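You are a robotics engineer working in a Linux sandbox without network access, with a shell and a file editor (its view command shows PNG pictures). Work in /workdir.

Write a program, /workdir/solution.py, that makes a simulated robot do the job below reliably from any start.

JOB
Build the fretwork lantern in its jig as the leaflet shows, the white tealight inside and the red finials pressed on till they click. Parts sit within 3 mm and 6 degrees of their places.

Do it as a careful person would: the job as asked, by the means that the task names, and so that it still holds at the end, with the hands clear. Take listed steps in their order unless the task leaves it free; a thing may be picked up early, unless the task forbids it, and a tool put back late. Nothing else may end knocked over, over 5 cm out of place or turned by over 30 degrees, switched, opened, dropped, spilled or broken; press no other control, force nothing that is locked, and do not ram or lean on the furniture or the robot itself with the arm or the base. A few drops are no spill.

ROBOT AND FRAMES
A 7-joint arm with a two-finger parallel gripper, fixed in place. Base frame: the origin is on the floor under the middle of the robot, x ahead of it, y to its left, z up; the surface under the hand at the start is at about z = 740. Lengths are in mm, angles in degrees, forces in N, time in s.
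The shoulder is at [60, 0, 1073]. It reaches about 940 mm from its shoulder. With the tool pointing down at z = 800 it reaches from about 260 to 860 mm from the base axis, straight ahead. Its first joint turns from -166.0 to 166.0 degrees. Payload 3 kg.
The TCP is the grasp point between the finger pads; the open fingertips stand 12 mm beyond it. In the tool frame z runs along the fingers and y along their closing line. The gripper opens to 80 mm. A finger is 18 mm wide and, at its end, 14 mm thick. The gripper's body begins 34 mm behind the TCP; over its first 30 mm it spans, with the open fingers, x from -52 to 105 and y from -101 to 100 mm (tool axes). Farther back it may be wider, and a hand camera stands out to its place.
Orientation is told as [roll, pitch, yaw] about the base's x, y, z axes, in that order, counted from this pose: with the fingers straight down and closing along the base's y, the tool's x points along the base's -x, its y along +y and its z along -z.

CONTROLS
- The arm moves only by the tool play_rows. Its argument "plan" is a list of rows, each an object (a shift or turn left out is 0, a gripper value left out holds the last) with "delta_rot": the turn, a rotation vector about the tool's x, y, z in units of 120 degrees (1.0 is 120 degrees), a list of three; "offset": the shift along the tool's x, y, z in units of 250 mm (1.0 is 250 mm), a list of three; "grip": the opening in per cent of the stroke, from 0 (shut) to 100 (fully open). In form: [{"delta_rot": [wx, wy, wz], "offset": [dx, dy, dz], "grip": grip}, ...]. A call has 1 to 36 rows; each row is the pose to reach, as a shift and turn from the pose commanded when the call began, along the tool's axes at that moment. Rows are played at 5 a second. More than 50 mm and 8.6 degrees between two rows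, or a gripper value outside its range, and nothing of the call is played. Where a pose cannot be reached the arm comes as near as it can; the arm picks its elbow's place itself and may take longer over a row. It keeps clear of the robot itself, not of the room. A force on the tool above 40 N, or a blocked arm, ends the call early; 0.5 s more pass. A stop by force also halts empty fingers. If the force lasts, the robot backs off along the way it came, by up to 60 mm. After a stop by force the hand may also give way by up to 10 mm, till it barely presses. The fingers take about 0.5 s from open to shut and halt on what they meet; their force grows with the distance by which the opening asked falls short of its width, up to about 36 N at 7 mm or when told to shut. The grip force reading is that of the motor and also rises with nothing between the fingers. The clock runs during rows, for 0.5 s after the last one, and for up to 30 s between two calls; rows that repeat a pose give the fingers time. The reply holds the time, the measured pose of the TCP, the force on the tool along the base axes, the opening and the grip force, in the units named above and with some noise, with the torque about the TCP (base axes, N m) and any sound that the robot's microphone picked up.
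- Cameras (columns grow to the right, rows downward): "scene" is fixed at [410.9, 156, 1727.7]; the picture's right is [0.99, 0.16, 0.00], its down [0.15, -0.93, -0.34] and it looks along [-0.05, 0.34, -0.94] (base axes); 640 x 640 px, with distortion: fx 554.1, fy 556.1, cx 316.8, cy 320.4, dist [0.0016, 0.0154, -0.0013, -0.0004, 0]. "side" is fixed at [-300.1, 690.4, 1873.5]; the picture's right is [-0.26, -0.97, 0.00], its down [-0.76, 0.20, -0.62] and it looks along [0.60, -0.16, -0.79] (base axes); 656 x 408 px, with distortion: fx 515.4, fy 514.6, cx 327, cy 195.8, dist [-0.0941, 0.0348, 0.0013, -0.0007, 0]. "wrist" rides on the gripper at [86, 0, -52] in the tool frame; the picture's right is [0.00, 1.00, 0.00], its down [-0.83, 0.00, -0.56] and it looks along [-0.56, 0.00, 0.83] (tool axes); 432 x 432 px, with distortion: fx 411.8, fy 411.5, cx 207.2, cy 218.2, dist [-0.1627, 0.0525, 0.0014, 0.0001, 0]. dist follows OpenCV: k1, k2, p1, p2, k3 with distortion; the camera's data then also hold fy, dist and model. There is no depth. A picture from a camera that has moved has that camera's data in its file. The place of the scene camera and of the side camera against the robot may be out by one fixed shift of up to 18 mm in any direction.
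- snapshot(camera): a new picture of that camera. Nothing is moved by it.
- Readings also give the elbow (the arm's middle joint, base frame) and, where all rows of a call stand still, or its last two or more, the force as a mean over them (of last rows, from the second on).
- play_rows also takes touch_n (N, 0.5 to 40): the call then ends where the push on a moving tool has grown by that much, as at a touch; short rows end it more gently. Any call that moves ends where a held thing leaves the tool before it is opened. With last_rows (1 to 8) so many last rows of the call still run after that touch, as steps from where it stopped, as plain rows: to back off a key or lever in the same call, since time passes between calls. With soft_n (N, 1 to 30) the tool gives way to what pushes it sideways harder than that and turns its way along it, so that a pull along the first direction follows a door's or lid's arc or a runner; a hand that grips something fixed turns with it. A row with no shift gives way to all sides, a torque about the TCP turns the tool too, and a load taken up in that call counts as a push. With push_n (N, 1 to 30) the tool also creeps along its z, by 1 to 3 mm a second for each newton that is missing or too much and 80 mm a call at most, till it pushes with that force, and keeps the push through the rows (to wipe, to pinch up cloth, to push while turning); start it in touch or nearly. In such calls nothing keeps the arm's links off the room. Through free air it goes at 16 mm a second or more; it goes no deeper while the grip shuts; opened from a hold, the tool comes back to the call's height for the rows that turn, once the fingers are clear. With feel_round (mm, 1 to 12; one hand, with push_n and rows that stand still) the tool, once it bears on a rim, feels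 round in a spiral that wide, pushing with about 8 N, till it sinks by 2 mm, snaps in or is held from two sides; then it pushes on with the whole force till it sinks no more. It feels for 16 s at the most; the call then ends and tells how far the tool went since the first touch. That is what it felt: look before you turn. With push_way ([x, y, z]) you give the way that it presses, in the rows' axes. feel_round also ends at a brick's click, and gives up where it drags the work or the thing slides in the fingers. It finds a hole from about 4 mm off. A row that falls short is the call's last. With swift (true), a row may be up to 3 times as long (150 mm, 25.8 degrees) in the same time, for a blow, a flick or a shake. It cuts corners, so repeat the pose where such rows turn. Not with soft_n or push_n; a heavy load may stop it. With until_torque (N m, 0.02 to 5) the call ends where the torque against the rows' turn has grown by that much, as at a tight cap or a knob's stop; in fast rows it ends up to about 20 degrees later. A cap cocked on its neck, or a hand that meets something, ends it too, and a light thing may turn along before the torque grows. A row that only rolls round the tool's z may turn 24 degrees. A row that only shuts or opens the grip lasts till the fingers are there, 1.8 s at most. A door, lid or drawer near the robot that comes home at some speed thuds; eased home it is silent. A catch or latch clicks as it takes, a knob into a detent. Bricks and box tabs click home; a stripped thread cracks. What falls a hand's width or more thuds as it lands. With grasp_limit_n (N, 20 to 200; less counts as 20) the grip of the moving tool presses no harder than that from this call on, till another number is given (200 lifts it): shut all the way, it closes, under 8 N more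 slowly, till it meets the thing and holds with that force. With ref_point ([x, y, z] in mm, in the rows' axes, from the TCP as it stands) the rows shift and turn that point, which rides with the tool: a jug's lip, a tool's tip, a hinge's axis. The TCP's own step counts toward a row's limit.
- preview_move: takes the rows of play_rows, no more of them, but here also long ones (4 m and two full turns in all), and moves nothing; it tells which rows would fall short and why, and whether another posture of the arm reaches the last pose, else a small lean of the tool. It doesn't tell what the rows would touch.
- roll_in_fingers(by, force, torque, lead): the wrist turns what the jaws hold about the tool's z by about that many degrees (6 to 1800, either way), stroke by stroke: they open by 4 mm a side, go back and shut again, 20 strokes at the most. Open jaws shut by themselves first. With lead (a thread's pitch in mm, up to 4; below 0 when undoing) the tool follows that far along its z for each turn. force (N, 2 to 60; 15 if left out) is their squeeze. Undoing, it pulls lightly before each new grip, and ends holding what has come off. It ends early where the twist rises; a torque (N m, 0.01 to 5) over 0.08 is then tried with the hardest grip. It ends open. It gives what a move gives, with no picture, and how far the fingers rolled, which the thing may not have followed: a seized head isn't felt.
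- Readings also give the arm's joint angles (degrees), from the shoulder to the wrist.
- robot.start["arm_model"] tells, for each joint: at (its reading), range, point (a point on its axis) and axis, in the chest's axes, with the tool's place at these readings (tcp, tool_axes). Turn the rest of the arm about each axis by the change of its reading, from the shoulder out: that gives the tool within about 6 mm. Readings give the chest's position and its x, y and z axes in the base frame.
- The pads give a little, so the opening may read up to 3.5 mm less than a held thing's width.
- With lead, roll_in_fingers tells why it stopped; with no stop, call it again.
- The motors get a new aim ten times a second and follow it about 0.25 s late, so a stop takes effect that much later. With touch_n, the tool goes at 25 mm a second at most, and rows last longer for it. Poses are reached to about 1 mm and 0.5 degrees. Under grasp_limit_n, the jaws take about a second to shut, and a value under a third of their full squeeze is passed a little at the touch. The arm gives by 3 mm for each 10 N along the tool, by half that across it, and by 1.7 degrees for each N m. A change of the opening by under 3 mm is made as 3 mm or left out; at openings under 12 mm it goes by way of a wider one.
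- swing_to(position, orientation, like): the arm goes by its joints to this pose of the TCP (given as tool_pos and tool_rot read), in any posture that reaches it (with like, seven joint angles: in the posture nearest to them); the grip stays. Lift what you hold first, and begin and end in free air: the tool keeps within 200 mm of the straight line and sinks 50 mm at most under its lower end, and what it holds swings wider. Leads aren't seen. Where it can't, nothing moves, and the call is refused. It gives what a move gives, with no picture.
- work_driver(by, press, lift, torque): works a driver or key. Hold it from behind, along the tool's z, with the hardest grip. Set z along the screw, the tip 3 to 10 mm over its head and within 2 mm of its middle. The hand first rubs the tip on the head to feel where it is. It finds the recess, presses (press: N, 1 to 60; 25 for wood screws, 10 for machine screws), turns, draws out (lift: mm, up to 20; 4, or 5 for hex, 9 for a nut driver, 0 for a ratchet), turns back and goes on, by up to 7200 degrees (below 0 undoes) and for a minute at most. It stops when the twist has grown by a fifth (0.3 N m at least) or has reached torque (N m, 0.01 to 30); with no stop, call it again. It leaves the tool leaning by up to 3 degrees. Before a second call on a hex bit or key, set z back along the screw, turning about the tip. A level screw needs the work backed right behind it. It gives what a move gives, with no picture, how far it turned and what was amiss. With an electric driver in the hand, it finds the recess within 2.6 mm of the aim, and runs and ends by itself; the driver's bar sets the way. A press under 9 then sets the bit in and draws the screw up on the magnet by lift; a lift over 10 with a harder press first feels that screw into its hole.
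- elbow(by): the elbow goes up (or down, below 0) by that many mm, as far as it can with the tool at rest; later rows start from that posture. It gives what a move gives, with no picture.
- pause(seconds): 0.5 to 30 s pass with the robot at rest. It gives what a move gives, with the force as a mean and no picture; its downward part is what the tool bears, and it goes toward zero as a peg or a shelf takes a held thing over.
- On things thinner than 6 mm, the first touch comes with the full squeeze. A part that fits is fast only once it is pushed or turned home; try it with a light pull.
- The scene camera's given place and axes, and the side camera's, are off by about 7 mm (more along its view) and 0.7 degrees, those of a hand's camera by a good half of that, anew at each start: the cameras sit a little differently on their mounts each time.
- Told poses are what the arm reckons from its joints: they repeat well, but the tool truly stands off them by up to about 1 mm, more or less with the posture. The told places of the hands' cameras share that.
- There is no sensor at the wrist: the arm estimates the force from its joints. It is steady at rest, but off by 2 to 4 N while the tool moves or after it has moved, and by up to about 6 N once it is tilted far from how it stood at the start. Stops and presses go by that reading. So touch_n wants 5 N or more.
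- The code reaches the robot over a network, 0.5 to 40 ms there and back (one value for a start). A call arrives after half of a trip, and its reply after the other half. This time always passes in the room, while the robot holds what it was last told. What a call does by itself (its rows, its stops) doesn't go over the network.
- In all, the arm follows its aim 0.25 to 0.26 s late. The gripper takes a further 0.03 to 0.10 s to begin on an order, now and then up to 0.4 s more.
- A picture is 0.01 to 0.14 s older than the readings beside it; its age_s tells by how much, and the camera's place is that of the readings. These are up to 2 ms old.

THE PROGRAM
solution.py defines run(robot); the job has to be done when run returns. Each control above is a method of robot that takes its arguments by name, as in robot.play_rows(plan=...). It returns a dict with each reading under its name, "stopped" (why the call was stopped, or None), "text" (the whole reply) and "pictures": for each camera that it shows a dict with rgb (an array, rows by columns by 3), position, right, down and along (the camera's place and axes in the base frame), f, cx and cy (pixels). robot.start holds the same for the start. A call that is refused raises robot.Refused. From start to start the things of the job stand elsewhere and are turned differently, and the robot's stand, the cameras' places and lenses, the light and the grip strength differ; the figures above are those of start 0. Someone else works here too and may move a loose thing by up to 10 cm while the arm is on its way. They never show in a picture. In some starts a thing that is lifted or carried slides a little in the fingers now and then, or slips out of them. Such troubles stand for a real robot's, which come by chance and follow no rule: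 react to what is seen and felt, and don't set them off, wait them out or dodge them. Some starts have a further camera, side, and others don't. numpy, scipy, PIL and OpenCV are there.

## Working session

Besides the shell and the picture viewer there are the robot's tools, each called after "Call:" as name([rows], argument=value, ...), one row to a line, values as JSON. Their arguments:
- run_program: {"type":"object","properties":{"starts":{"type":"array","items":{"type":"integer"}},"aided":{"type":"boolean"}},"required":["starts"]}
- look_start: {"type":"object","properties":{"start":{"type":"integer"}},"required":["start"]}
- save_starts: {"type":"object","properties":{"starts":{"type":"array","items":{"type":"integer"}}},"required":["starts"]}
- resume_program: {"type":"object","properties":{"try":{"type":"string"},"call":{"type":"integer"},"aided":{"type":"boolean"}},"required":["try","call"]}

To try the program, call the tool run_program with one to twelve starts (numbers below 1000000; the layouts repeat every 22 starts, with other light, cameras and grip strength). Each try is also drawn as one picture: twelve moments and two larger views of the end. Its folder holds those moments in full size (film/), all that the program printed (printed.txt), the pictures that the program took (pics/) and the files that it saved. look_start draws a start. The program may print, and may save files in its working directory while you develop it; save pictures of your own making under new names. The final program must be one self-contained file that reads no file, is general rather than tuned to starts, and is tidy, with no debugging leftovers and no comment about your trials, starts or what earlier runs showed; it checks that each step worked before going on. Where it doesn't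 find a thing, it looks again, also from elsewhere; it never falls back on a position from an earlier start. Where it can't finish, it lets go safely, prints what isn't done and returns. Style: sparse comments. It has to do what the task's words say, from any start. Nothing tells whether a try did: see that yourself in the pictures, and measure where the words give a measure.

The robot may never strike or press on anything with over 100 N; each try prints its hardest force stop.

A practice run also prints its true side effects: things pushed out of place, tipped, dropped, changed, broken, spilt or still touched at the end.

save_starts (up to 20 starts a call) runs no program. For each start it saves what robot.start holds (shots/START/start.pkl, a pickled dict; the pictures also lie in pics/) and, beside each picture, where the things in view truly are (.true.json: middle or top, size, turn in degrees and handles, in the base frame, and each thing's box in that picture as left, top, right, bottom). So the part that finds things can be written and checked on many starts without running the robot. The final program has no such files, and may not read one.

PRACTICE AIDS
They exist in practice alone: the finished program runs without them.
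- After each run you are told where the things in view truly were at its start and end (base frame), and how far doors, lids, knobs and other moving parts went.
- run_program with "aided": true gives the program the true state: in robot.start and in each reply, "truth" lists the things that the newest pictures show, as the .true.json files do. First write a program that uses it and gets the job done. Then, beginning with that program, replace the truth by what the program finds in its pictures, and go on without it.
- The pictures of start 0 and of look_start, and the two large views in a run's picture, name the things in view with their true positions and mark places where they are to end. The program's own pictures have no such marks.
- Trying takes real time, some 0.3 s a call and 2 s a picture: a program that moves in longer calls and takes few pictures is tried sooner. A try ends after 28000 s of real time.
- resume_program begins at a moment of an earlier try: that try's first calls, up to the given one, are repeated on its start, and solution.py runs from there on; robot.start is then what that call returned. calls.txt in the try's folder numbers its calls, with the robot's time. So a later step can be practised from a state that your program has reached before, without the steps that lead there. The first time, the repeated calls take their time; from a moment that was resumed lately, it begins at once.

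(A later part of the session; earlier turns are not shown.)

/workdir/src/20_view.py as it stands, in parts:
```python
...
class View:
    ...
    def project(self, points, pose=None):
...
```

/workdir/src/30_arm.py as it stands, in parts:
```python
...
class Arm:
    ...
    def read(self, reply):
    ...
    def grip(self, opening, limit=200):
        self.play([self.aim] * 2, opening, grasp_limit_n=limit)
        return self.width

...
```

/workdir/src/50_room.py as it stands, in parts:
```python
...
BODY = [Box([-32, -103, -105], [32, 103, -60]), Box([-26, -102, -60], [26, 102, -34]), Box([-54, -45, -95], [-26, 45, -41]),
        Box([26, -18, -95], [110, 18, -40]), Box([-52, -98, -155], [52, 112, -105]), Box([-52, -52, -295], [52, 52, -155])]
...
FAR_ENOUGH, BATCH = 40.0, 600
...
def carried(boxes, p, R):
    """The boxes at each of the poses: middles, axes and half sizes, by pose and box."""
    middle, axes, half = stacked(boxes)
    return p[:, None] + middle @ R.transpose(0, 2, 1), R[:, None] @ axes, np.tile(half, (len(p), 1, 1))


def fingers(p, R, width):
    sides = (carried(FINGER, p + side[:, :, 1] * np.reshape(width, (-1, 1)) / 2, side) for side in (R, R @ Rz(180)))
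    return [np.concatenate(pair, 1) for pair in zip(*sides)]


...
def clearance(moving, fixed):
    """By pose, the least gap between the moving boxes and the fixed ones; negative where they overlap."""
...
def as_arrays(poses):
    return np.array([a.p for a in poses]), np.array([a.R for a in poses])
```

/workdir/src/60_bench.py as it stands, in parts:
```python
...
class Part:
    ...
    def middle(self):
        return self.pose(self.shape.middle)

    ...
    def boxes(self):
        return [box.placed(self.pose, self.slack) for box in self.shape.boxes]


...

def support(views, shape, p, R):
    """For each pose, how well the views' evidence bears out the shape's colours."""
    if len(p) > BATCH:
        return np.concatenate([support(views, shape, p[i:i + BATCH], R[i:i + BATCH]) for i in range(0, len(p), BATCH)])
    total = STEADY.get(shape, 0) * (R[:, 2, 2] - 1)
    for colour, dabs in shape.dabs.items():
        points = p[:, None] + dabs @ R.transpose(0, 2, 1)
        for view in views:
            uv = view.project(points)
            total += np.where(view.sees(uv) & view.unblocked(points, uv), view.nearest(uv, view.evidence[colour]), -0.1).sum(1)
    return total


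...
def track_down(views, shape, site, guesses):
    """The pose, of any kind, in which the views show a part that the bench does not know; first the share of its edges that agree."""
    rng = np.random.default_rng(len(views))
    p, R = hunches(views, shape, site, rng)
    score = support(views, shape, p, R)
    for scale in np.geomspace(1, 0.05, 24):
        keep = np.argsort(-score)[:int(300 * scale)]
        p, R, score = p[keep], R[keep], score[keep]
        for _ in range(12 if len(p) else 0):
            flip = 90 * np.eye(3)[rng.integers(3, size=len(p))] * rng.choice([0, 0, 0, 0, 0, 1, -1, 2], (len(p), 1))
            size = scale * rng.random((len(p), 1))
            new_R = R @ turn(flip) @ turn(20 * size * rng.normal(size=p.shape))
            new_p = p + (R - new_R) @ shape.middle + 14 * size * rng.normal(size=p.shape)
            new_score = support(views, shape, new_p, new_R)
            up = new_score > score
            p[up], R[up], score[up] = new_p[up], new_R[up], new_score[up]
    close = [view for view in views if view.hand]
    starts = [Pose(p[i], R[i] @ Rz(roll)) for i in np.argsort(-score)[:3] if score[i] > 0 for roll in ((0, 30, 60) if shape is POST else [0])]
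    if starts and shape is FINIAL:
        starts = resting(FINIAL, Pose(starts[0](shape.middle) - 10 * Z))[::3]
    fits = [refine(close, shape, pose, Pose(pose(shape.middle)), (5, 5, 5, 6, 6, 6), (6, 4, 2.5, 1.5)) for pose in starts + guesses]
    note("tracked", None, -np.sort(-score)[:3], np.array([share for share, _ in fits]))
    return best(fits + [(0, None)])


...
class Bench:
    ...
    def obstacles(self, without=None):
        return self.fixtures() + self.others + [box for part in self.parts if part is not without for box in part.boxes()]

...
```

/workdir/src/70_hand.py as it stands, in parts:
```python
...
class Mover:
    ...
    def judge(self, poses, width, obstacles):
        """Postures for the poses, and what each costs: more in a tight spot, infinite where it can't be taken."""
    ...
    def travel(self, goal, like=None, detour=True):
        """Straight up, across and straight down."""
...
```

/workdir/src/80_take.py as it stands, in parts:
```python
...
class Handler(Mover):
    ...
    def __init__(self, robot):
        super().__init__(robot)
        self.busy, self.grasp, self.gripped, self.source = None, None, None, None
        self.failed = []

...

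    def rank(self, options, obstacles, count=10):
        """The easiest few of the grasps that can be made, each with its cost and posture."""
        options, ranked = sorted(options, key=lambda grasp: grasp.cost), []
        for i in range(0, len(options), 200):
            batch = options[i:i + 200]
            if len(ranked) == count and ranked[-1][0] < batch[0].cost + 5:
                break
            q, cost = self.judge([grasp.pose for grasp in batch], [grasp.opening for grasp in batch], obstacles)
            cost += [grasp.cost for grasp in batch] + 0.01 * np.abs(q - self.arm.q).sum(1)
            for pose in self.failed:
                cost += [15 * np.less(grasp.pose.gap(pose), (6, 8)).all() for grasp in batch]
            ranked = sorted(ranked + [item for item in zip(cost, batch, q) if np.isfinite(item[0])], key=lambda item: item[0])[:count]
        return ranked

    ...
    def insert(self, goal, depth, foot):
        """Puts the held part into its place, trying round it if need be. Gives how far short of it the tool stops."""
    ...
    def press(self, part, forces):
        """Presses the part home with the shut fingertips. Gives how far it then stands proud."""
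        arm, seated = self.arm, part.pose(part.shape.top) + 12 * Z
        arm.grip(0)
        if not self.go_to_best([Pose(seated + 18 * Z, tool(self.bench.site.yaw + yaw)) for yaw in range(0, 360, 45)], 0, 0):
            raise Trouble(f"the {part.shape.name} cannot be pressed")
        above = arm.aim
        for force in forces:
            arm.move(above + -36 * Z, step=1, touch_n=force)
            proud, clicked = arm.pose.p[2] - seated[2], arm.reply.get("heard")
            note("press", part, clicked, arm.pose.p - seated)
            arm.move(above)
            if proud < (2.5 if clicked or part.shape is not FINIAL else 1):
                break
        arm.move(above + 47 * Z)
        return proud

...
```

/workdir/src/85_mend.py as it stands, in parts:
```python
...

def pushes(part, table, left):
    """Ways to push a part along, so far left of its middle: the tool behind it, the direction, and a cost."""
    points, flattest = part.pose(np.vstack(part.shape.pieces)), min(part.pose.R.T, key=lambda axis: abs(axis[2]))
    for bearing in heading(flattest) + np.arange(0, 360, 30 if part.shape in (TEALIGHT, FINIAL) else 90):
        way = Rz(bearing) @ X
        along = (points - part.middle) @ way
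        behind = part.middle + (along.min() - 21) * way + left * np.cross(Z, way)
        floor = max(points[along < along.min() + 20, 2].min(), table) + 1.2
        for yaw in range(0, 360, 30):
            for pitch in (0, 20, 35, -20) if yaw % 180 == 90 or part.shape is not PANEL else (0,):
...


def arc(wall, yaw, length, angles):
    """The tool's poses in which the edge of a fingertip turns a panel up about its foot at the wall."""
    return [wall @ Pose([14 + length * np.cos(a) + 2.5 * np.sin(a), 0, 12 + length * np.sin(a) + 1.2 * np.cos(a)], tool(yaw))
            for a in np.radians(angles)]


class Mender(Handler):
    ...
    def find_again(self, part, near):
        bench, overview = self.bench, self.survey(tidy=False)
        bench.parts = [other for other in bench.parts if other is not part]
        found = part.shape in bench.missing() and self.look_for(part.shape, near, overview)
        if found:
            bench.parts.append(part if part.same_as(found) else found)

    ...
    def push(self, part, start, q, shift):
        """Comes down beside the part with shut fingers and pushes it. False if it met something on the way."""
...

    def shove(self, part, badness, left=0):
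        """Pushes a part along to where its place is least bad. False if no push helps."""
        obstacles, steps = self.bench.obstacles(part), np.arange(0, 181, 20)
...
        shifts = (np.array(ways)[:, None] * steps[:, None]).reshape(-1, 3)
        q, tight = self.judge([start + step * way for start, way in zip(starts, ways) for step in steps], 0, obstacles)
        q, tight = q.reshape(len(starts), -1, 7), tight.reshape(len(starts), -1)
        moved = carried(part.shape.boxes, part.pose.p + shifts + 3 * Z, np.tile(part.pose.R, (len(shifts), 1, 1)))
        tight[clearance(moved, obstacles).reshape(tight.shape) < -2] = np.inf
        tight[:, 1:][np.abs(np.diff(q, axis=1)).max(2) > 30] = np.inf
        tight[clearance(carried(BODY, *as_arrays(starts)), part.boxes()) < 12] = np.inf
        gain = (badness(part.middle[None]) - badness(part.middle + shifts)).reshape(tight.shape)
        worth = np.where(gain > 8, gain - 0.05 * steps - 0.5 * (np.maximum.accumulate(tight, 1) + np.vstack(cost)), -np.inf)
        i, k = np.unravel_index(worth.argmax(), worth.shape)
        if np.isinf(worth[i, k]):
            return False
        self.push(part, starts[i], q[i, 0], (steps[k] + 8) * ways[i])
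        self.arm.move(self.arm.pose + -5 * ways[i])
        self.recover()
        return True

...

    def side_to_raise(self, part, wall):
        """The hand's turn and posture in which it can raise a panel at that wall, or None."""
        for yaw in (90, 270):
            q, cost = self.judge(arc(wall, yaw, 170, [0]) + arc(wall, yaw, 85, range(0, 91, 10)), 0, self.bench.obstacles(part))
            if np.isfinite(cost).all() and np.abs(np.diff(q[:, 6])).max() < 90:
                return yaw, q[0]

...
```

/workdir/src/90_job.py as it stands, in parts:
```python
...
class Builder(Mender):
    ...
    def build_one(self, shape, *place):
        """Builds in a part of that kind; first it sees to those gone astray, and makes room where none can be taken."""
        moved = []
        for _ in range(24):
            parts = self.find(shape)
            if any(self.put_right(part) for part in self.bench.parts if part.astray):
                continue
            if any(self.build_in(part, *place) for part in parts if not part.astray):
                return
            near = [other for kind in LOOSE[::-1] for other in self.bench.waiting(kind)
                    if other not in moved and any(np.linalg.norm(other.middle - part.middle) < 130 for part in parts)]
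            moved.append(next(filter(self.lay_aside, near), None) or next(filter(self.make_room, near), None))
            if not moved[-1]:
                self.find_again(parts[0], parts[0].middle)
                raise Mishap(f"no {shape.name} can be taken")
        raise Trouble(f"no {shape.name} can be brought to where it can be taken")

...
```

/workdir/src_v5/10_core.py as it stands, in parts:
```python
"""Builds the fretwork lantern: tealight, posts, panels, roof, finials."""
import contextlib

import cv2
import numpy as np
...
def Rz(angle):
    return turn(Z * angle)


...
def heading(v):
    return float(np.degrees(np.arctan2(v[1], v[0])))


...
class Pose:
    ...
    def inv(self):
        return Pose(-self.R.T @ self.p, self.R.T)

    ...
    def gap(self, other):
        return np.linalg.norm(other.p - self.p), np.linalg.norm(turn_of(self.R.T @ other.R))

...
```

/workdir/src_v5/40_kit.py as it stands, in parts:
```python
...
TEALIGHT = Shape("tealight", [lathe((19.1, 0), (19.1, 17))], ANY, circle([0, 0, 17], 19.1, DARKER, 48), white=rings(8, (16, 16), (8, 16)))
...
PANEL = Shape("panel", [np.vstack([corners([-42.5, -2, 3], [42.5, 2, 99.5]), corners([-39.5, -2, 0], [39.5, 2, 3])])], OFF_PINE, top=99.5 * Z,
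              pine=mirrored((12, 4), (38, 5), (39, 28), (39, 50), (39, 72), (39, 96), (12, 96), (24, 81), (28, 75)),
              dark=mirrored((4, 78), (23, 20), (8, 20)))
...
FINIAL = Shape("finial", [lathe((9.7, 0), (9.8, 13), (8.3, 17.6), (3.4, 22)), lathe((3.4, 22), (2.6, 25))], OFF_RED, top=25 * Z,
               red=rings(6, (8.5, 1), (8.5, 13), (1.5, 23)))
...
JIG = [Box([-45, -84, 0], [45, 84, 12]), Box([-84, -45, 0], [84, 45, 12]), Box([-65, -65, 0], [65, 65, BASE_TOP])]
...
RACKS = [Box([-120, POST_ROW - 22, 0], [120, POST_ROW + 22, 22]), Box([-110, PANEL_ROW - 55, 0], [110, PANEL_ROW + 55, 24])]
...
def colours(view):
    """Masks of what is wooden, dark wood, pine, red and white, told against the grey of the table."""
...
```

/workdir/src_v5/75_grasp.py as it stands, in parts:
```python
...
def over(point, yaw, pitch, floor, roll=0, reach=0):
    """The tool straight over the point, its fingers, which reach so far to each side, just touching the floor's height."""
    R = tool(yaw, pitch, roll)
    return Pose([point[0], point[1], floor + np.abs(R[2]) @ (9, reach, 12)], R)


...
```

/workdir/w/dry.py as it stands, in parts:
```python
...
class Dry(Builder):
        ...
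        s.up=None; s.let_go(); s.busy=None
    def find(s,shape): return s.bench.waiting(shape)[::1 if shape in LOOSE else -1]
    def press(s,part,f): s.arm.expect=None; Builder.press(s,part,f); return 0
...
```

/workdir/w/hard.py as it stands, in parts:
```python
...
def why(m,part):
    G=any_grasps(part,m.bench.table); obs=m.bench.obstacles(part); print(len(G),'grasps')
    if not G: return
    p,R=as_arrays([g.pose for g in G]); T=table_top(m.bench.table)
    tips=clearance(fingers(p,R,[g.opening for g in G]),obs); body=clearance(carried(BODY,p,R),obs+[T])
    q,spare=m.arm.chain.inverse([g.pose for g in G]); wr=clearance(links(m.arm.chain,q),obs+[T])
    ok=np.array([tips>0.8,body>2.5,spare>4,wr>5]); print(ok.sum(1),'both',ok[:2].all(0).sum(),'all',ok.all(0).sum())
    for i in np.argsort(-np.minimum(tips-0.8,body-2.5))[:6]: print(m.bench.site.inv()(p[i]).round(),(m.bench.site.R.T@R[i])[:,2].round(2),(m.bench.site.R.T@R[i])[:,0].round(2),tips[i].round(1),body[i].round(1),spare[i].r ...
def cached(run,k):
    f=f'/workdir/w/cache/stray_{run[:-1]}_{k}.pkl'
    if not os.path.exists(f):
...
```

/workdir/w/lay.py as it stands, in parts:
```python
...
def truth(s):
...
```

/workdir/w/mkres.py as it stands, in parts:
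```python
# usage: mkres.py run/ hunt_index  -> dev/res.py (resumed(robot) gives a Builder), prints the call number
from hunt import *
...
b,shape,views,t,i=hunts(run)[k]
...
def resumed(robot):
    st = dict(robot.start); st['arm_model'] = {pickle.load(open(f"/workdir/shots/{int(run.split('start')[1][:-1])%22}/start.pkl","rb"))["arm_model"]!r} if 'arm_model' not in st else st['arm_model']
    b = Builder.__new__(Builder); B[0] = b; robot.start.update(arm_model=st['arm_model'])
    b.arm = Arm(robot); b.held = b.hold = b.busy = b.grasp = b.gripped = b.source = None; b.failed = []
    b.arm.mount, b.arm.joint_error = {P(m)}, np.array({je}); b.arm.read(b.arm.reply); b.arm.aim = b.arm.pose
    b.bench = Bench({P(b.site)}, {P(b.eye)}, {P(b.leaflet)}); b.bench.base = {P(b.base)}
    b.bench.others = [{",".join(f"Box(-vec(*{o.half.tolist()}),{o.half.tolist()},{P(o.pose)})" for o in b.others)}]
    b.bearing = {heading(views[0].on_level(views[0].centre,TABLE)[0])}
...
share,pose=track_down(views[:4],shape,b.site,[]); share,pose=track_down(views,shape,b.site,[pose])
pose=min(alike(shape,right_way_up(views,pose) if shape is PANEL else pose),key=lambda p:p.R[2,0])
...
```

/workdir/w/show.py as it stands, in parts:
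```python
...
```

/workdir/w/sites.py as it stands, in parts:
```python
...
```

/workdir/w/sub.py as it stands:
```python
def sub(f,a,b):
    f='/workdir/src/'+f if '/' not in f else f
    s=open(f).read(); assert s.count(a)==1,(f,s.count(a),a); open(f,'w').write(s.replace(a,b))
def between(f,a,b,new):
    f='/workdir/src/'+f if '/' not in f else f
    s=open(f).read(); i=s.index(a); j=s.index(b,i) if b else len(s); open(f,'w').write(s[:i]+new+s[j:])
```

```bash
cd /workdir && cat w/hard.py; python3 w/hunt.py "[('032_start70/',0),('032_start71/',2),('032_start78/',0)]"
```

```text
from hunt import *
import dry, time
def setup(run,k):
    b,shape,views,t,i=hunts(run)[k]
    for v in views: b.weigh(v,shape)
    share,pose=track_down(views[:4],shape,b.site,[]); share,pose=track_down(views,shape,b.site,[pose])
    s=int(run.split('start')[1].strip('/'))%22
    m=dry.make(s); m.bench=b; pose=min(alike(shape,right_way_up(views,pose) if shape is PANEL else pose),key=lambda p:p.R[2,0]); part=Part(shape,pose,1.0,True); b.parts.append(part)
    return m,part,views
def why(m,part):
    G=any_grasps(part,m.bench.table); obs=m.bench.obstacles(part); print(len(G),'grasps')
    if not G: return
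    p,R=as_arrays([g.pose for g in G]); T=table_top(m.bench.table)
    tips=clearance(fingers(p,R,[g.opening for g in G]),obs); body=clearance(carried(BODY,p,R),obs+[T])
    q,spare=m.arm.chain.inverse([g.pose for g in G]); wr=clearance(links(m.arm.chain,q),obs+[T])
    ok=np.array([tips>0.8,body>2.5,spare>4,wr>5]); print(ok.sum(1),'both',ok[:2].all(0).sum(),'all',ok.all(0).sum())
    for i in np.argsort(-np.minimum(tips-0.8,body-2.5))[:6]: print(m.bench.site.inv()(p[i]).round(),(m.bench.site.R.T@R[i])[:,2].round(2),(m.bench.site.R.T@R[i])[:,0].round(2),tips[i].round(1),body[i].round(1),spare[i].round(),wr[i].round())
def cached(run,k):
    f=f'/workdir/w/cache/stray_{run[:-1]}_{k}.pkl'
    if not os.path.exists(f):
        m,part,views=setup(run,k); pickle.dump((part.pose.p,part.pose.R),open(f,'wb')); return m,part
    b,shape,views,t,i=hunts(run)[k]; m=dry.make(int(run.split('start')[1].strip('/'))%22); m.bench=b
    part=Part(shape,Pose(*pickle.load(open(f,'rb'))),1.0,True); b.parts.append(part); return m,part
if __name__=='__main__':
    for run,k in eval(sys.argv[1]):
        m,part=cached(run,k); print(run,k,part.shape.name,m.bench.site.inv()(part.middle).round(),(m.bench.site.R.T@part.pose.R)[:,2].round(2))
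        if len(sys.argv)>2: why(m,part)
        t0=time.time(); dry.go(m,{POST:2,PANEL:3}.get(part.shape,5)); print('   ',part.built,' '.join(e for e in dry.EV if 'NO]' not in e),round(time.time()-t0))
```

View /workdir/w/a.png

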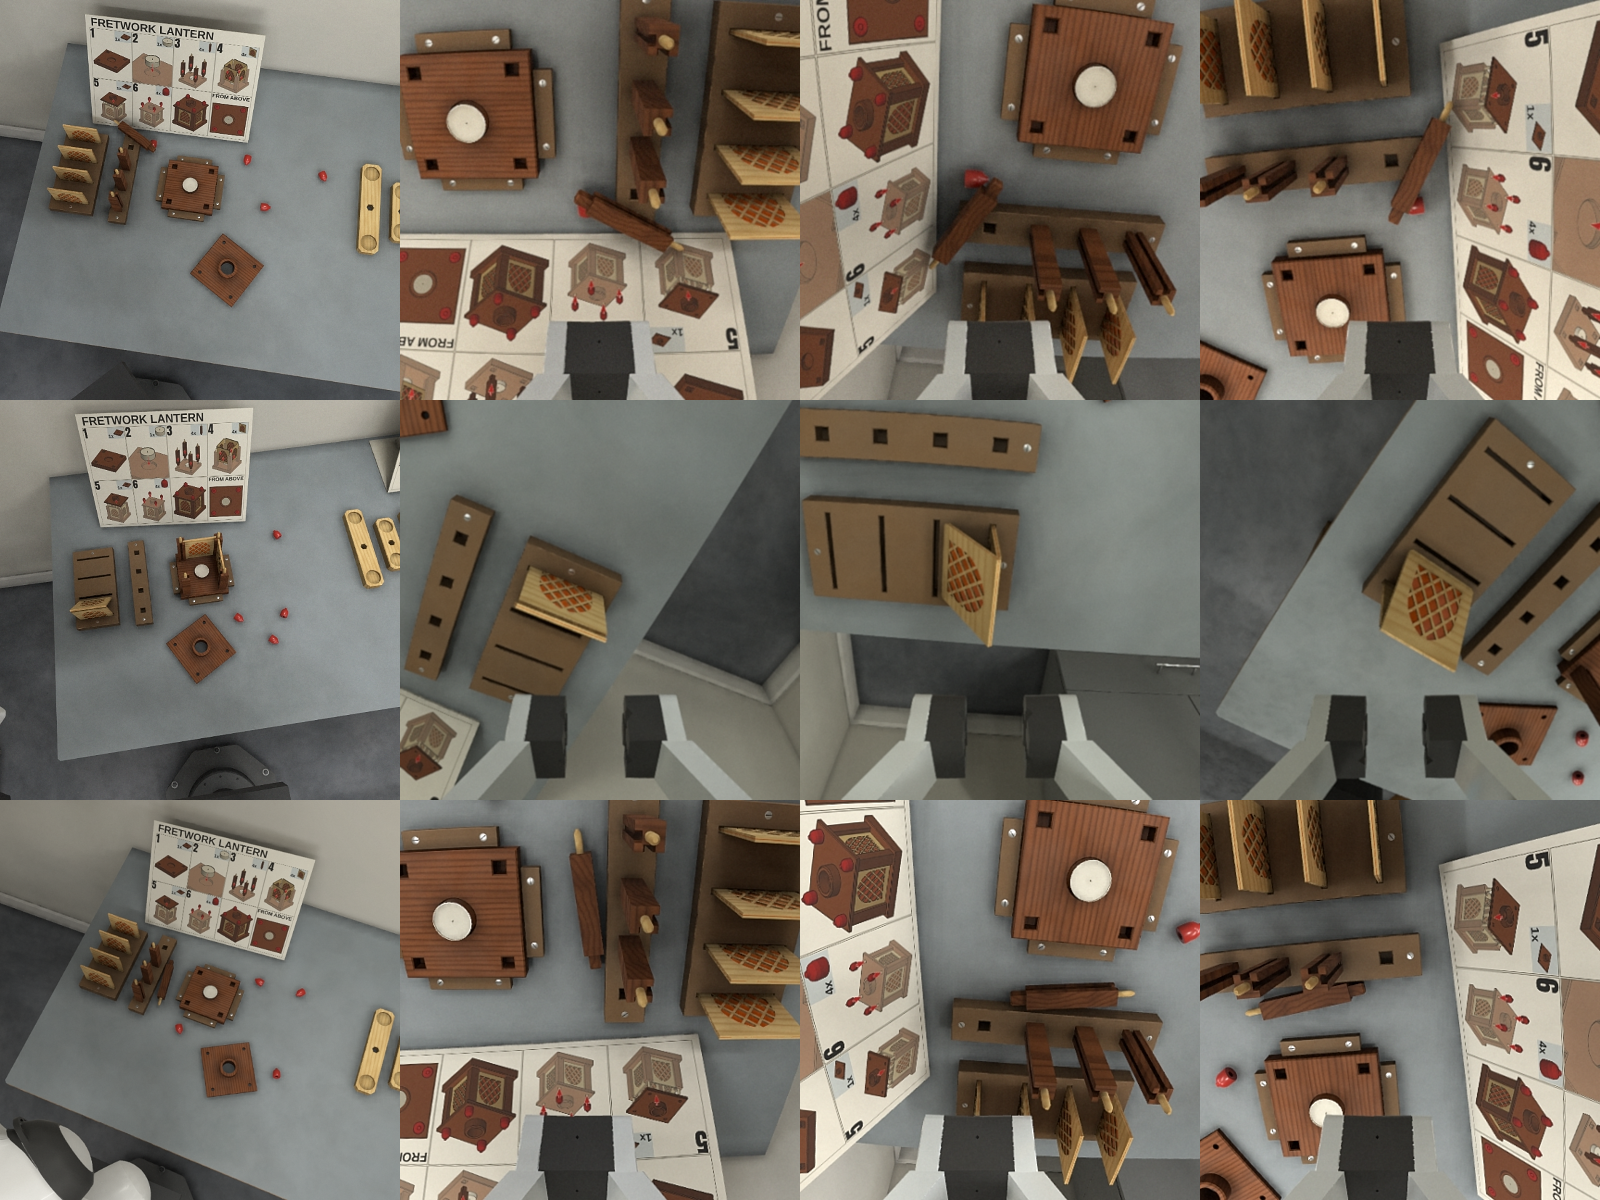

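```bash
cd /workdir && cat > w/t1.py <<'E'
from hard import *
m,part=cached('032_start78/',0); why(m,part)
self=m; obstacles=m.bench.obstacles(part); steps=np.arange(0,181,20)
starts,ways,cost=zip(*pushes(part,m.bench.table,0))
p,R=as_arrays(starts); S=m.bench.site
tips=clearance(fingers(p,R,0),obstacles); body=clearance(carried(BODY,p,R),obstacles); own=clearance(carried(BODY,p,R),part.boxes())
q,c=m.judge(starts,0,obstacles)
for i in np.argsort(-np.minimum(tips,body))[:14]:
    t=m.judge([starts[i]+s*ways[i] for s in steps],0,obstacles)[1]
    mv=clearance(carried(part.shape.boxes,part.pose.p+ways[i]*steps[:,None]+3*Z,np.tile(part.pose.R,(10,1,1))),obstacles)
    print(S.inv()(p[i]).round(),(S.R.T@ways[i]).round(1),(S.R.T@R[i])[:,0].round(1),tips[i].round(),body[i].round(),own[i].round(),t.round(),mv.round())
E
python3 w/t1.py 2>&1 | cut -c1-220
```

```text
150 grasps
[  0   0 134 144] both 0 all 0
[ 31. 134.  17.] [-0.7  -0.1  -0.71] [-0.7  -0.09  0.71] -14.6 -14.5 -1.0 33.0
[ 31. 134.  17.] [-0.7  -0.1  -0.71] [-0.7  -0.09  0.71] -17.5 -14.5 -1.0 33.0
[ 31. 134.  17.] [-0.55 -0.08 -0.83] [-0.82 -0.11  0.56] -17.6 -17.4 26.0 38.0
[ 31. 134.  17.] [-0.55 -0.08 -0.83] [-0.82 -0.11  0.56] -14.6 -17.4 26.0 38.0
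[ 31. 134.  17.] [-0.55 -0.08 -0.83] [ 0.82  0.11 -0.56] -14.6 -22.3 26.0 38.0
[ 31. 134.  17.] [-0.55 -0.08 -0.83] [ 0.82  0.11 -0.56] -17.6 -22.3 26.0 38.0
[-101.  116.   23.] [1.  0.1 0. ] [0.8 0.1 0.6] 9.0 10.0 40.0 [inf inf inf inf inf inf inf inf inf inf] [  2.  -0.  -3.  -6.  -8.  -9. -18. -36. -41. -44.]
[-101.  116.   22.] [1.  0.1 0. ] [-0.4 -0.9 -0.3] 15.0 5.0 39.0 [ 8. inf inf inf inf inf inf inf inf inf] [  2.  -0.  -3.  -6.  -8.  -9. -18. -36. -41. -44.]
[-101.  116.   22.] [1.  0.1 0. ] [ 0.1 -0.9 -0.3] 17.0 2.0 31.0 [inf inf inf inf inf inf inf inf inf inf] [  2.  -0.  -3.  -6.  -8.  -9. -18. -36. -41. -44.]
[-5. 98. 13.] [-0.1  1.   0. ] [ 0.1 -1.   0. ] 3.0 1.0 26.0 [inf inf inf inf inf inf inf inf inf inf] [  2. -17. -19. -19.  -0. -10. -21. -21. -21. -21.]
[-101.  116.   22.] [1.  0.1 0. ] [0.9 0.1 0.3] 11.0 -1.0 40.0 [inf inf inf inf inf inf inf inf inf inf] [  2.  -0.  -3.  -6.  -8.  -9. -18. -36. -41. -44.]
[-101.  116.   23.] [1.  0.1 0. ] [0.6 0.5 0.6] 12.0 -2.0 40.0 [inf inf inf inf inf inf inf inf inf inf] [  2.  -0.  -3.  -6.  -8.  -9. -18. -36. -41. -44.]
[-5. 98. 16.] [-0.1  1.   0. ] [-0.1  0.8  0.6] 4.0 -5.0 40.0 [inf inf inf inf inf inf inf inf inf inf] [  2. -17. -19. -19.  -0. -10. -21. -21. -21. -21.]
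[-101.  116.   22.] [1.  0.1 0. ] [-0.7 -0.6 -0.3] 13.0 -6.0 40.0 [inf inf inf inf inf inf inf inf inf inf] [  2.  -0.  -3.  -6.  -8.  -9. -18. -36. -41. -44.]
[-101.  116.   22.] [1.  0.1 0. ] [-0.1  0.9  0.3] 17.0 -6.0 31.0 [inf inf inf inf inf inf inf inf inf inf] [  2.  -0.  -3.  -6.  -8.  -9. -18. -36. -41. -44.]
[-101.  116.   23.] [1.  0.1 0. ] [-0.1  0.8  0.6] 16.0 -6.0 29.0 [inf inf inf inf inf inf inf inf inf inf] [  2.  -0.  -3.  -6.  -8.  -9. -18. -36. -41. -44.]
[-5. 98. 16.] [-0.1  1.   0. ] [-0.4 -0.9 -0.3] 1.0 -6.0 26.0 [inf inf inf inf inf inf inf inf inf inf] [  2. -17. -19. -19.  -0. -10. -21. -21. -21. -21.]
[-5. 98. 16.] [-0.1  1.   0. ] [ 0.6 -0.7 -0.3] -1.0 -6.0 26.0 [inf inf inf inf inf inf inf inf inf inf] [  2. -17. -19. -19.  -0. -10. -21. -21. -21. -21.]
[-101.  116.   22.] [1.  0.1 0. ] [-0.9 -0.1 -0.3] 11.0 -6.0 40.0 [inf inf inf inf inf inf inf inf inf inf] [  2.  -0.  -3.  -6.  -8.  -9. -18. -36. -41. -44.]
[ 78. 141.  16.] [-1.  -0.1  0. ] [-0.1  0.9  0.3] -7.0 -7.0 25.0 [inf inf inf inf inf inf inf inf inf inf] [ 2.  5.  8. 10. 13. 16. 18. 21. 24. 27.]
```

```bash
cd /workdir/w && python3 - <<'E'
from sub import *
between('85_mend.py','def pushes(part, table, left):','def arc(','''def pushes(part, table, left):
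    """Ways to push a part along, about so far left of its middle: the tool behind it, the direction, and a cost."""
    points, flattest = part.pose(np.vstack(part.shape.pieces)), min(part.pose.R.T, key=lambda axis: abs(axis[2]))
    for bearing in heading(flattest) + np.arange(0, 360, 30 if part.shape in (TEALIGHT, FINIAL) else 90):
        way = Rz(bearing) @ X
        along = (points - part.middle) @ way
        floor = max(points[along < along.min() + 20, 2].min(), table) + 1.2
        for off, yaw, pitch in itertools.product((0, 8, -8), range(0, 360, 30), (0, 20, 35, -20)):
            behind = part.middle + (along.min() - 21) * way + (left + off) * np.cross(Z, way)
            if not pitch or yaw % 180 == 90 or part.shape is not PANEL:
                yield over(behind, bearing + yaw, pitch, floor), way, 0.3 * abs(pitch) + 15 * (yaw % 90 > 0) + abs(off)


''')
sub('10_core.py','import contextlib\n','import contextlib\nimport itertools\n')
sub('80_take.py','''            for pose in self.failed:
                cost += [15 * np.less(grasp.pose.gap(pose), (6, 8)).all() for grasp in batch]
''','''            cost += self.staleness([grasp.pose for grasp in batch])
''')
sub('80_take.py','''    def rank(self, options''','''    def staleness(self, poses):
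        """A cost for each time that about the same pose has been tried."""
        p, R = as_arrays(poses)
        return sum(15 * ((np.linalg.norm(p - old.p, axis=1) < 10) & ((R * old.R).sum((1, 2)) > 2.9)) for old in self.tried)

    def rank(self, options''')
s=open('/workdir/src/80_take.py').read().replace('self.failed','self.tried'); open('/workdir/src/80_take.py','w').write(s)
sub('mkres.py'.join(['/workdir/w/','']),'b.failed','b.tried')
sub('85_mend.py','''        arm.grip(0)
        self.travel(start + 65 * Z, q)
''','''        self.tried.append(start)
        arm.grip(0)
        self.travel(start + 65 * Z, q)
''')
between('85_mend.py','        obstacles, steps = self.bench.obstacles(part), np.arange(0, 181, 20)','        self.push(part, starts[i]','''        obstacles, steps = self.bench.obstacles(part), np.arange(0, 181, 20)
        starts, ways, cost = zip(*pushes(part, self.bench.table, left))
        shifts = (np.array(ways)[:, None] * steps[:, None]).reshape(-1, 3)
        q, tight = self.judge([start + step * way for start, way in zip(starts, ways) for step in steps], 0, obstacles)
        q, tight = q.reshape(len(starts), -1, 7), tight.reshape(len(starts), -1)
        moved = carried(part.shape.boxes, part.pose.p + shifts + 3 * Z, np.tile(part.pose.R, (len(shifts), 1, 1)))
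        tight[(clearance(moved, obstacles).reshape(tight.shape) < -2) & (steps > blind)] = np.inf
        tight[:, 1:][np.abs(np.diff(q, axis=1)).max(2) > 30] = np.inf
        tight[clearance(carried(BODY, *as_arrays(starts)), part.boxes()) < 12] = np.inf
        gain = (badness(part.middle[None]) - badness(part.middle + shifts)).reshape(tight.shape)
        cost = np.maximum.accumulate(tight, 1) + np.vstack(np.add(cost, self.staleness(starts)))
        worth = np.where(gain > 8, gain - 0.05 * steps - 0.5 * cost, -np.inf)
        i, k = np.unravel_index(worth.argmax(), worth.shape)
        if np.isinf(worth[i, k]):
            return False
''')
sub('85_mend.py','''    def shove(self, part, badness, left=0):
        """Pushes a part along to where its place is least bad. False if no push helps."""''','''    def shove(self, part, badness, left=0, blind=0):
        """Pushes a part to where its place is least bad; for the blind stretch it may meet things. False if no push helps."""''')
sub('85_mend.py','''    def side_to_raise(''','''    def jog(self, part):
        """Gives a part that is stuck a short push, whichever way the hand can get at it."""
        return self.shove(part, lambda points: np.abs(np.linalg.norm(points - part.middle, axis=1) - 20), blind=20)

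    def side_to_raise(''')
sub('90_job.py','''            if not moved[-1]:
''','''            if not moved[-1] and not any(self.jog(part) for part in parts if part.astray):
''')
# parts do not sink into the table, the jig or the racks
sub('60_bench.py','''def support(views, shape, p, R):
    """For each pose, how well the views' evidence bears out the shape's colours."""
    if len(p) > BATCH:
        return np.concatenate([support(views, shape, p[i:i + BATCH], R[i:i + BATCH]) for i in range(0, len(p), BATCH)])
''','''def sunk(points):
    """How deep points in the site's frame lie in the table, the jig or a rack."""
    inside = [(box.half - np.abs(points - box.pose.p)).min(-1) for box in JIG + RACKS]
    return np.max(inside + [-points[..., 2]], axis=0).clip(0, 10)


def support(views, shape, site, p, R):
    """For each pose, how well the views' evidence bears out the shape's colours."""
    if len(p) > BATCH:
        return np.concatenate([support(views, shape, site, p[i:i + BATCH], R[i:i + BATCH]) for i in range(0, len(p), BATCH)])
''')
sub('60_bench.py','''        for view in views:
            uv = view.project(points)
''','''        total -= 0.15 * len(views) * sunk(site.inv()(points)).sum(1)
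        for view in views:
            uv = view.project(points)
''')
sub('60_bench.py','score = support(views, shape, p, R)','score = support(views, shape, site, p, R)')
sub('60_bench.py','support(views, shape, new_p, new_R)','support(views, shape, site, new_p, new_R)')
E
cd /workdir; cat w/hunt2.py; time python3 w/hard.py "[('032_start78/',0),('032_start71/',2)]" | cut -c1-400
```

```text
from hunt import *
import time, multiprocessing as mp
OUT=[]
import env
def note(what,part,*a): OUT.append(a)
env.note=note
def job(r):
    res=[]
    for k,(b,shape,views,t,i) in enumerate(hunts(r)):
        if len(sys.argv)>2 and shape.name not in sys.argv[2]: continue
        for v in views: b.weigh(v,shape)
        pose=None; s=f'{r[:11]} {k} {shape.name} n{len(views)} true {b.site.inv()(t["centre"]).round() if t else None} {t and t["tilt"]}'
        for vs in (views[:4],views):
            t0=time.time(); share,pose=track_down(vs,shape,b.site,[pose] if pose else [])
            if pose and t: s+=f' | sc {OUT[-1][0][0]:.0f} sh {share:.2f} err {np.linalg.norm(np.array(t["centre"])-pose(shape.middle+(2.5*Z if shape is POST else 0))):.1f} tilt {np.degrees(np.arccos(pose.R[2,2])):.0f} {time.time()-t0:.0f}s'
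            else: s+=f' | none {share:.2f}'
        res.append(s)
    return res
if __name__=='__main__':
    runs=[os.path.basename(d)+'/' for d in sorted(glob.glob('/workdir/runs/'+sys.argv[1]))]
    with mp.Pool(os.cpu_count()) as P:
        for res in P.imap(job,runs):
            for s in res: print(s,flush=True)
032_start78/ 0 post [ -9. 129.  10.] [-0.99 -0.13  0.  ]Traceback (most recent call last):
  File "/workdir/w/hard.py", line 28, in <module>
    t0=time.time(); dry.go(m,{POST:2,PANEL:3}.get(part.shape,5)); print('   ',part.built,' '.join(e for e in dry.EV if 'NO]' not in e),round(time.time()-t0))
                    ~~~~~~^^^^^^^^^^^^^^^^^^^^^^^^^^^^^^^^^^^^^^
  File "/workdir/w/dry.py", line 88, in go
    for f in (m.set_tealight,m.set_posts,m.set_panels,m.set_roof,m.set_finials)[:upto]: f()
                                                                                        ~^^
  File "/workdir/src/90_job.py", line 79, in set_posts
    self.build_one(POST, self.places([i * SPAN, j * SPAN, BASE_TOP], [90 * k]), TENON)
    ~~~~~~~~~~~~~~^^^^^^^^^^^^^^^^^^^^^^^^^^^^^^^^^^^^^^^^^^^^^^^^^^^^^^^^^^^^^^^^^^^^
  File "/workdir/src/90_job.py", line 58, in build_one
    self.find_again(parts[0], parts[0].middle)
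    ~~~~~~~~~~~~~~~^^^^^^^^^^^^^^^^^^^^^^^^^^^
  File "/workdir/src/85_mend.py", line 52, in find_again
    found = part.shape in bench.missing() and self.look_for(part.shape, near, overview)
                                              ~~~~~~~~~~~~~^^^^^^^^^^^^^^^^^^^^^^^^^^^^
  File "/workdir/src/85_mend.py", line 36, in look_for
    views, spot = [bench.weigh(overview, shape)], vec(*near[:2], bench.table + 40)
                   ~~~~~~~~~~~^^^^^^^^^^^^^^^^^
  File "/workdir/src/60_bench.py", line 150, in weigh
    view.block(self.obstacles() + [table_top(self.table)])
    ^^^^^^^^^^
AttributeError: 'NoneType' object has no attribute 'block'

real	0m31.467s
user	0m28.387s
sys	0m3.216s
```

```bash
cd /workdir && python3 - <<'E'
import sys; sys.path.insert(0,'w')
from sub import *
sub('/workdir/w/dry.py',"    def find(s,shape)","    def find_again(s,*a): pass\n    def find(s,shape)")
E
time python3 w/hard.py "[('032_start78/',0),('032_start71/',2)]" | cut -c1-400; time python3 w/hunt2.py "032_start70" | cut -c1-200
```

```text
032_start78/ 0 post [ -9. 129.  10.] [-0.99 -0.13  0.  ]
    False push[ -9. 129.]by[28.  4.] push[ 11. 132.]by[28.  4.] push[ 31. 134.]by[28.  4.] push[ 51. 137.]by[28.  4.] push[ 70. 140.]by[28.  4.] push[ 90. 142.]by[28.  4.] push[110. 145.]by[28.  4.] push[130. 148.]by[28.  4.] TROUBLE no post can be taken 32
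032_start71/ 2 panel [-63. 290.  68.] [ 0.52  0.   -0.86]
    True NOWAY panel push[-63. 290.]by[28. -0.] NOWAY panel push[-43. 290.]by[28. -0.] NOWAY panel push[-23. 290.]by[28. -0.] [7pa(-3,290) c13] 5
032_start70 0 post n12 true [114. 166.  32.] 90 | sc 93 sh 0.88 err 0.5 tilt 90 4s | sc 249 sh 0.87 err 0.9 tilt 90 12s
032_start70 1 post n12 true [114. 166.  32.] 90 | sc 36 sh 0.53 err 52.5 tilt 22 6s | sc 46 sh 0.36 err 39.3 tilt 104 13s
032_start70 2 post n12 true [114. 166.  32.] 90 | sc 30 sh 0.54 err 37.4 tilt 95 5s | sc 46 sh 0.54 err 36.5 tilt 90 13s
real	0m47.145s
user	0m44.273s
sys	0m4.122s

real	0m59.671s
user	1m5.593s
sys	0m0.269s
```

```bash
cd /workdir && ls && cat mk && wc -l src/* && ls runs | tail -15
```

```text
dev
final_v1.py
mk
pics
runs
shots
solution.py
src
src_v1
src_v2
src_v3
src_v4
src_v5
start0
w
#!/bin/bash
cd /workdir
if [ "$1" = final ]; then cat src/*.py | grep -v '^ *note(' > solution.py; else cat src/*.py dev/debug.py "$@" > solution.py; fi
python3 -m pyflakes solution.py 2>/dev/null | head; python3 -c "import ast;ast.parse(open('solution.py').read())"; wc -l solution.py
  142 src/10_core.py
  250 src/20_view.py
   94 src/30_arm.py
  124 src/40_kit.py
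   62 src/50_room.py
  194 src/60_bench.py
  143 src/70_hand.py
  108 src/75_grasp.py
  230 src/80_take.py
  201 src/85_mend.py
  122 src/90_job.py
 1670 total
029_start53
030_start53
031_start53
032_start68
032_start69
032_start70
032_start71
032_start72
032_start73
032_start74
032_start75
032_start76
032_start77
032_start78
032_start79
```

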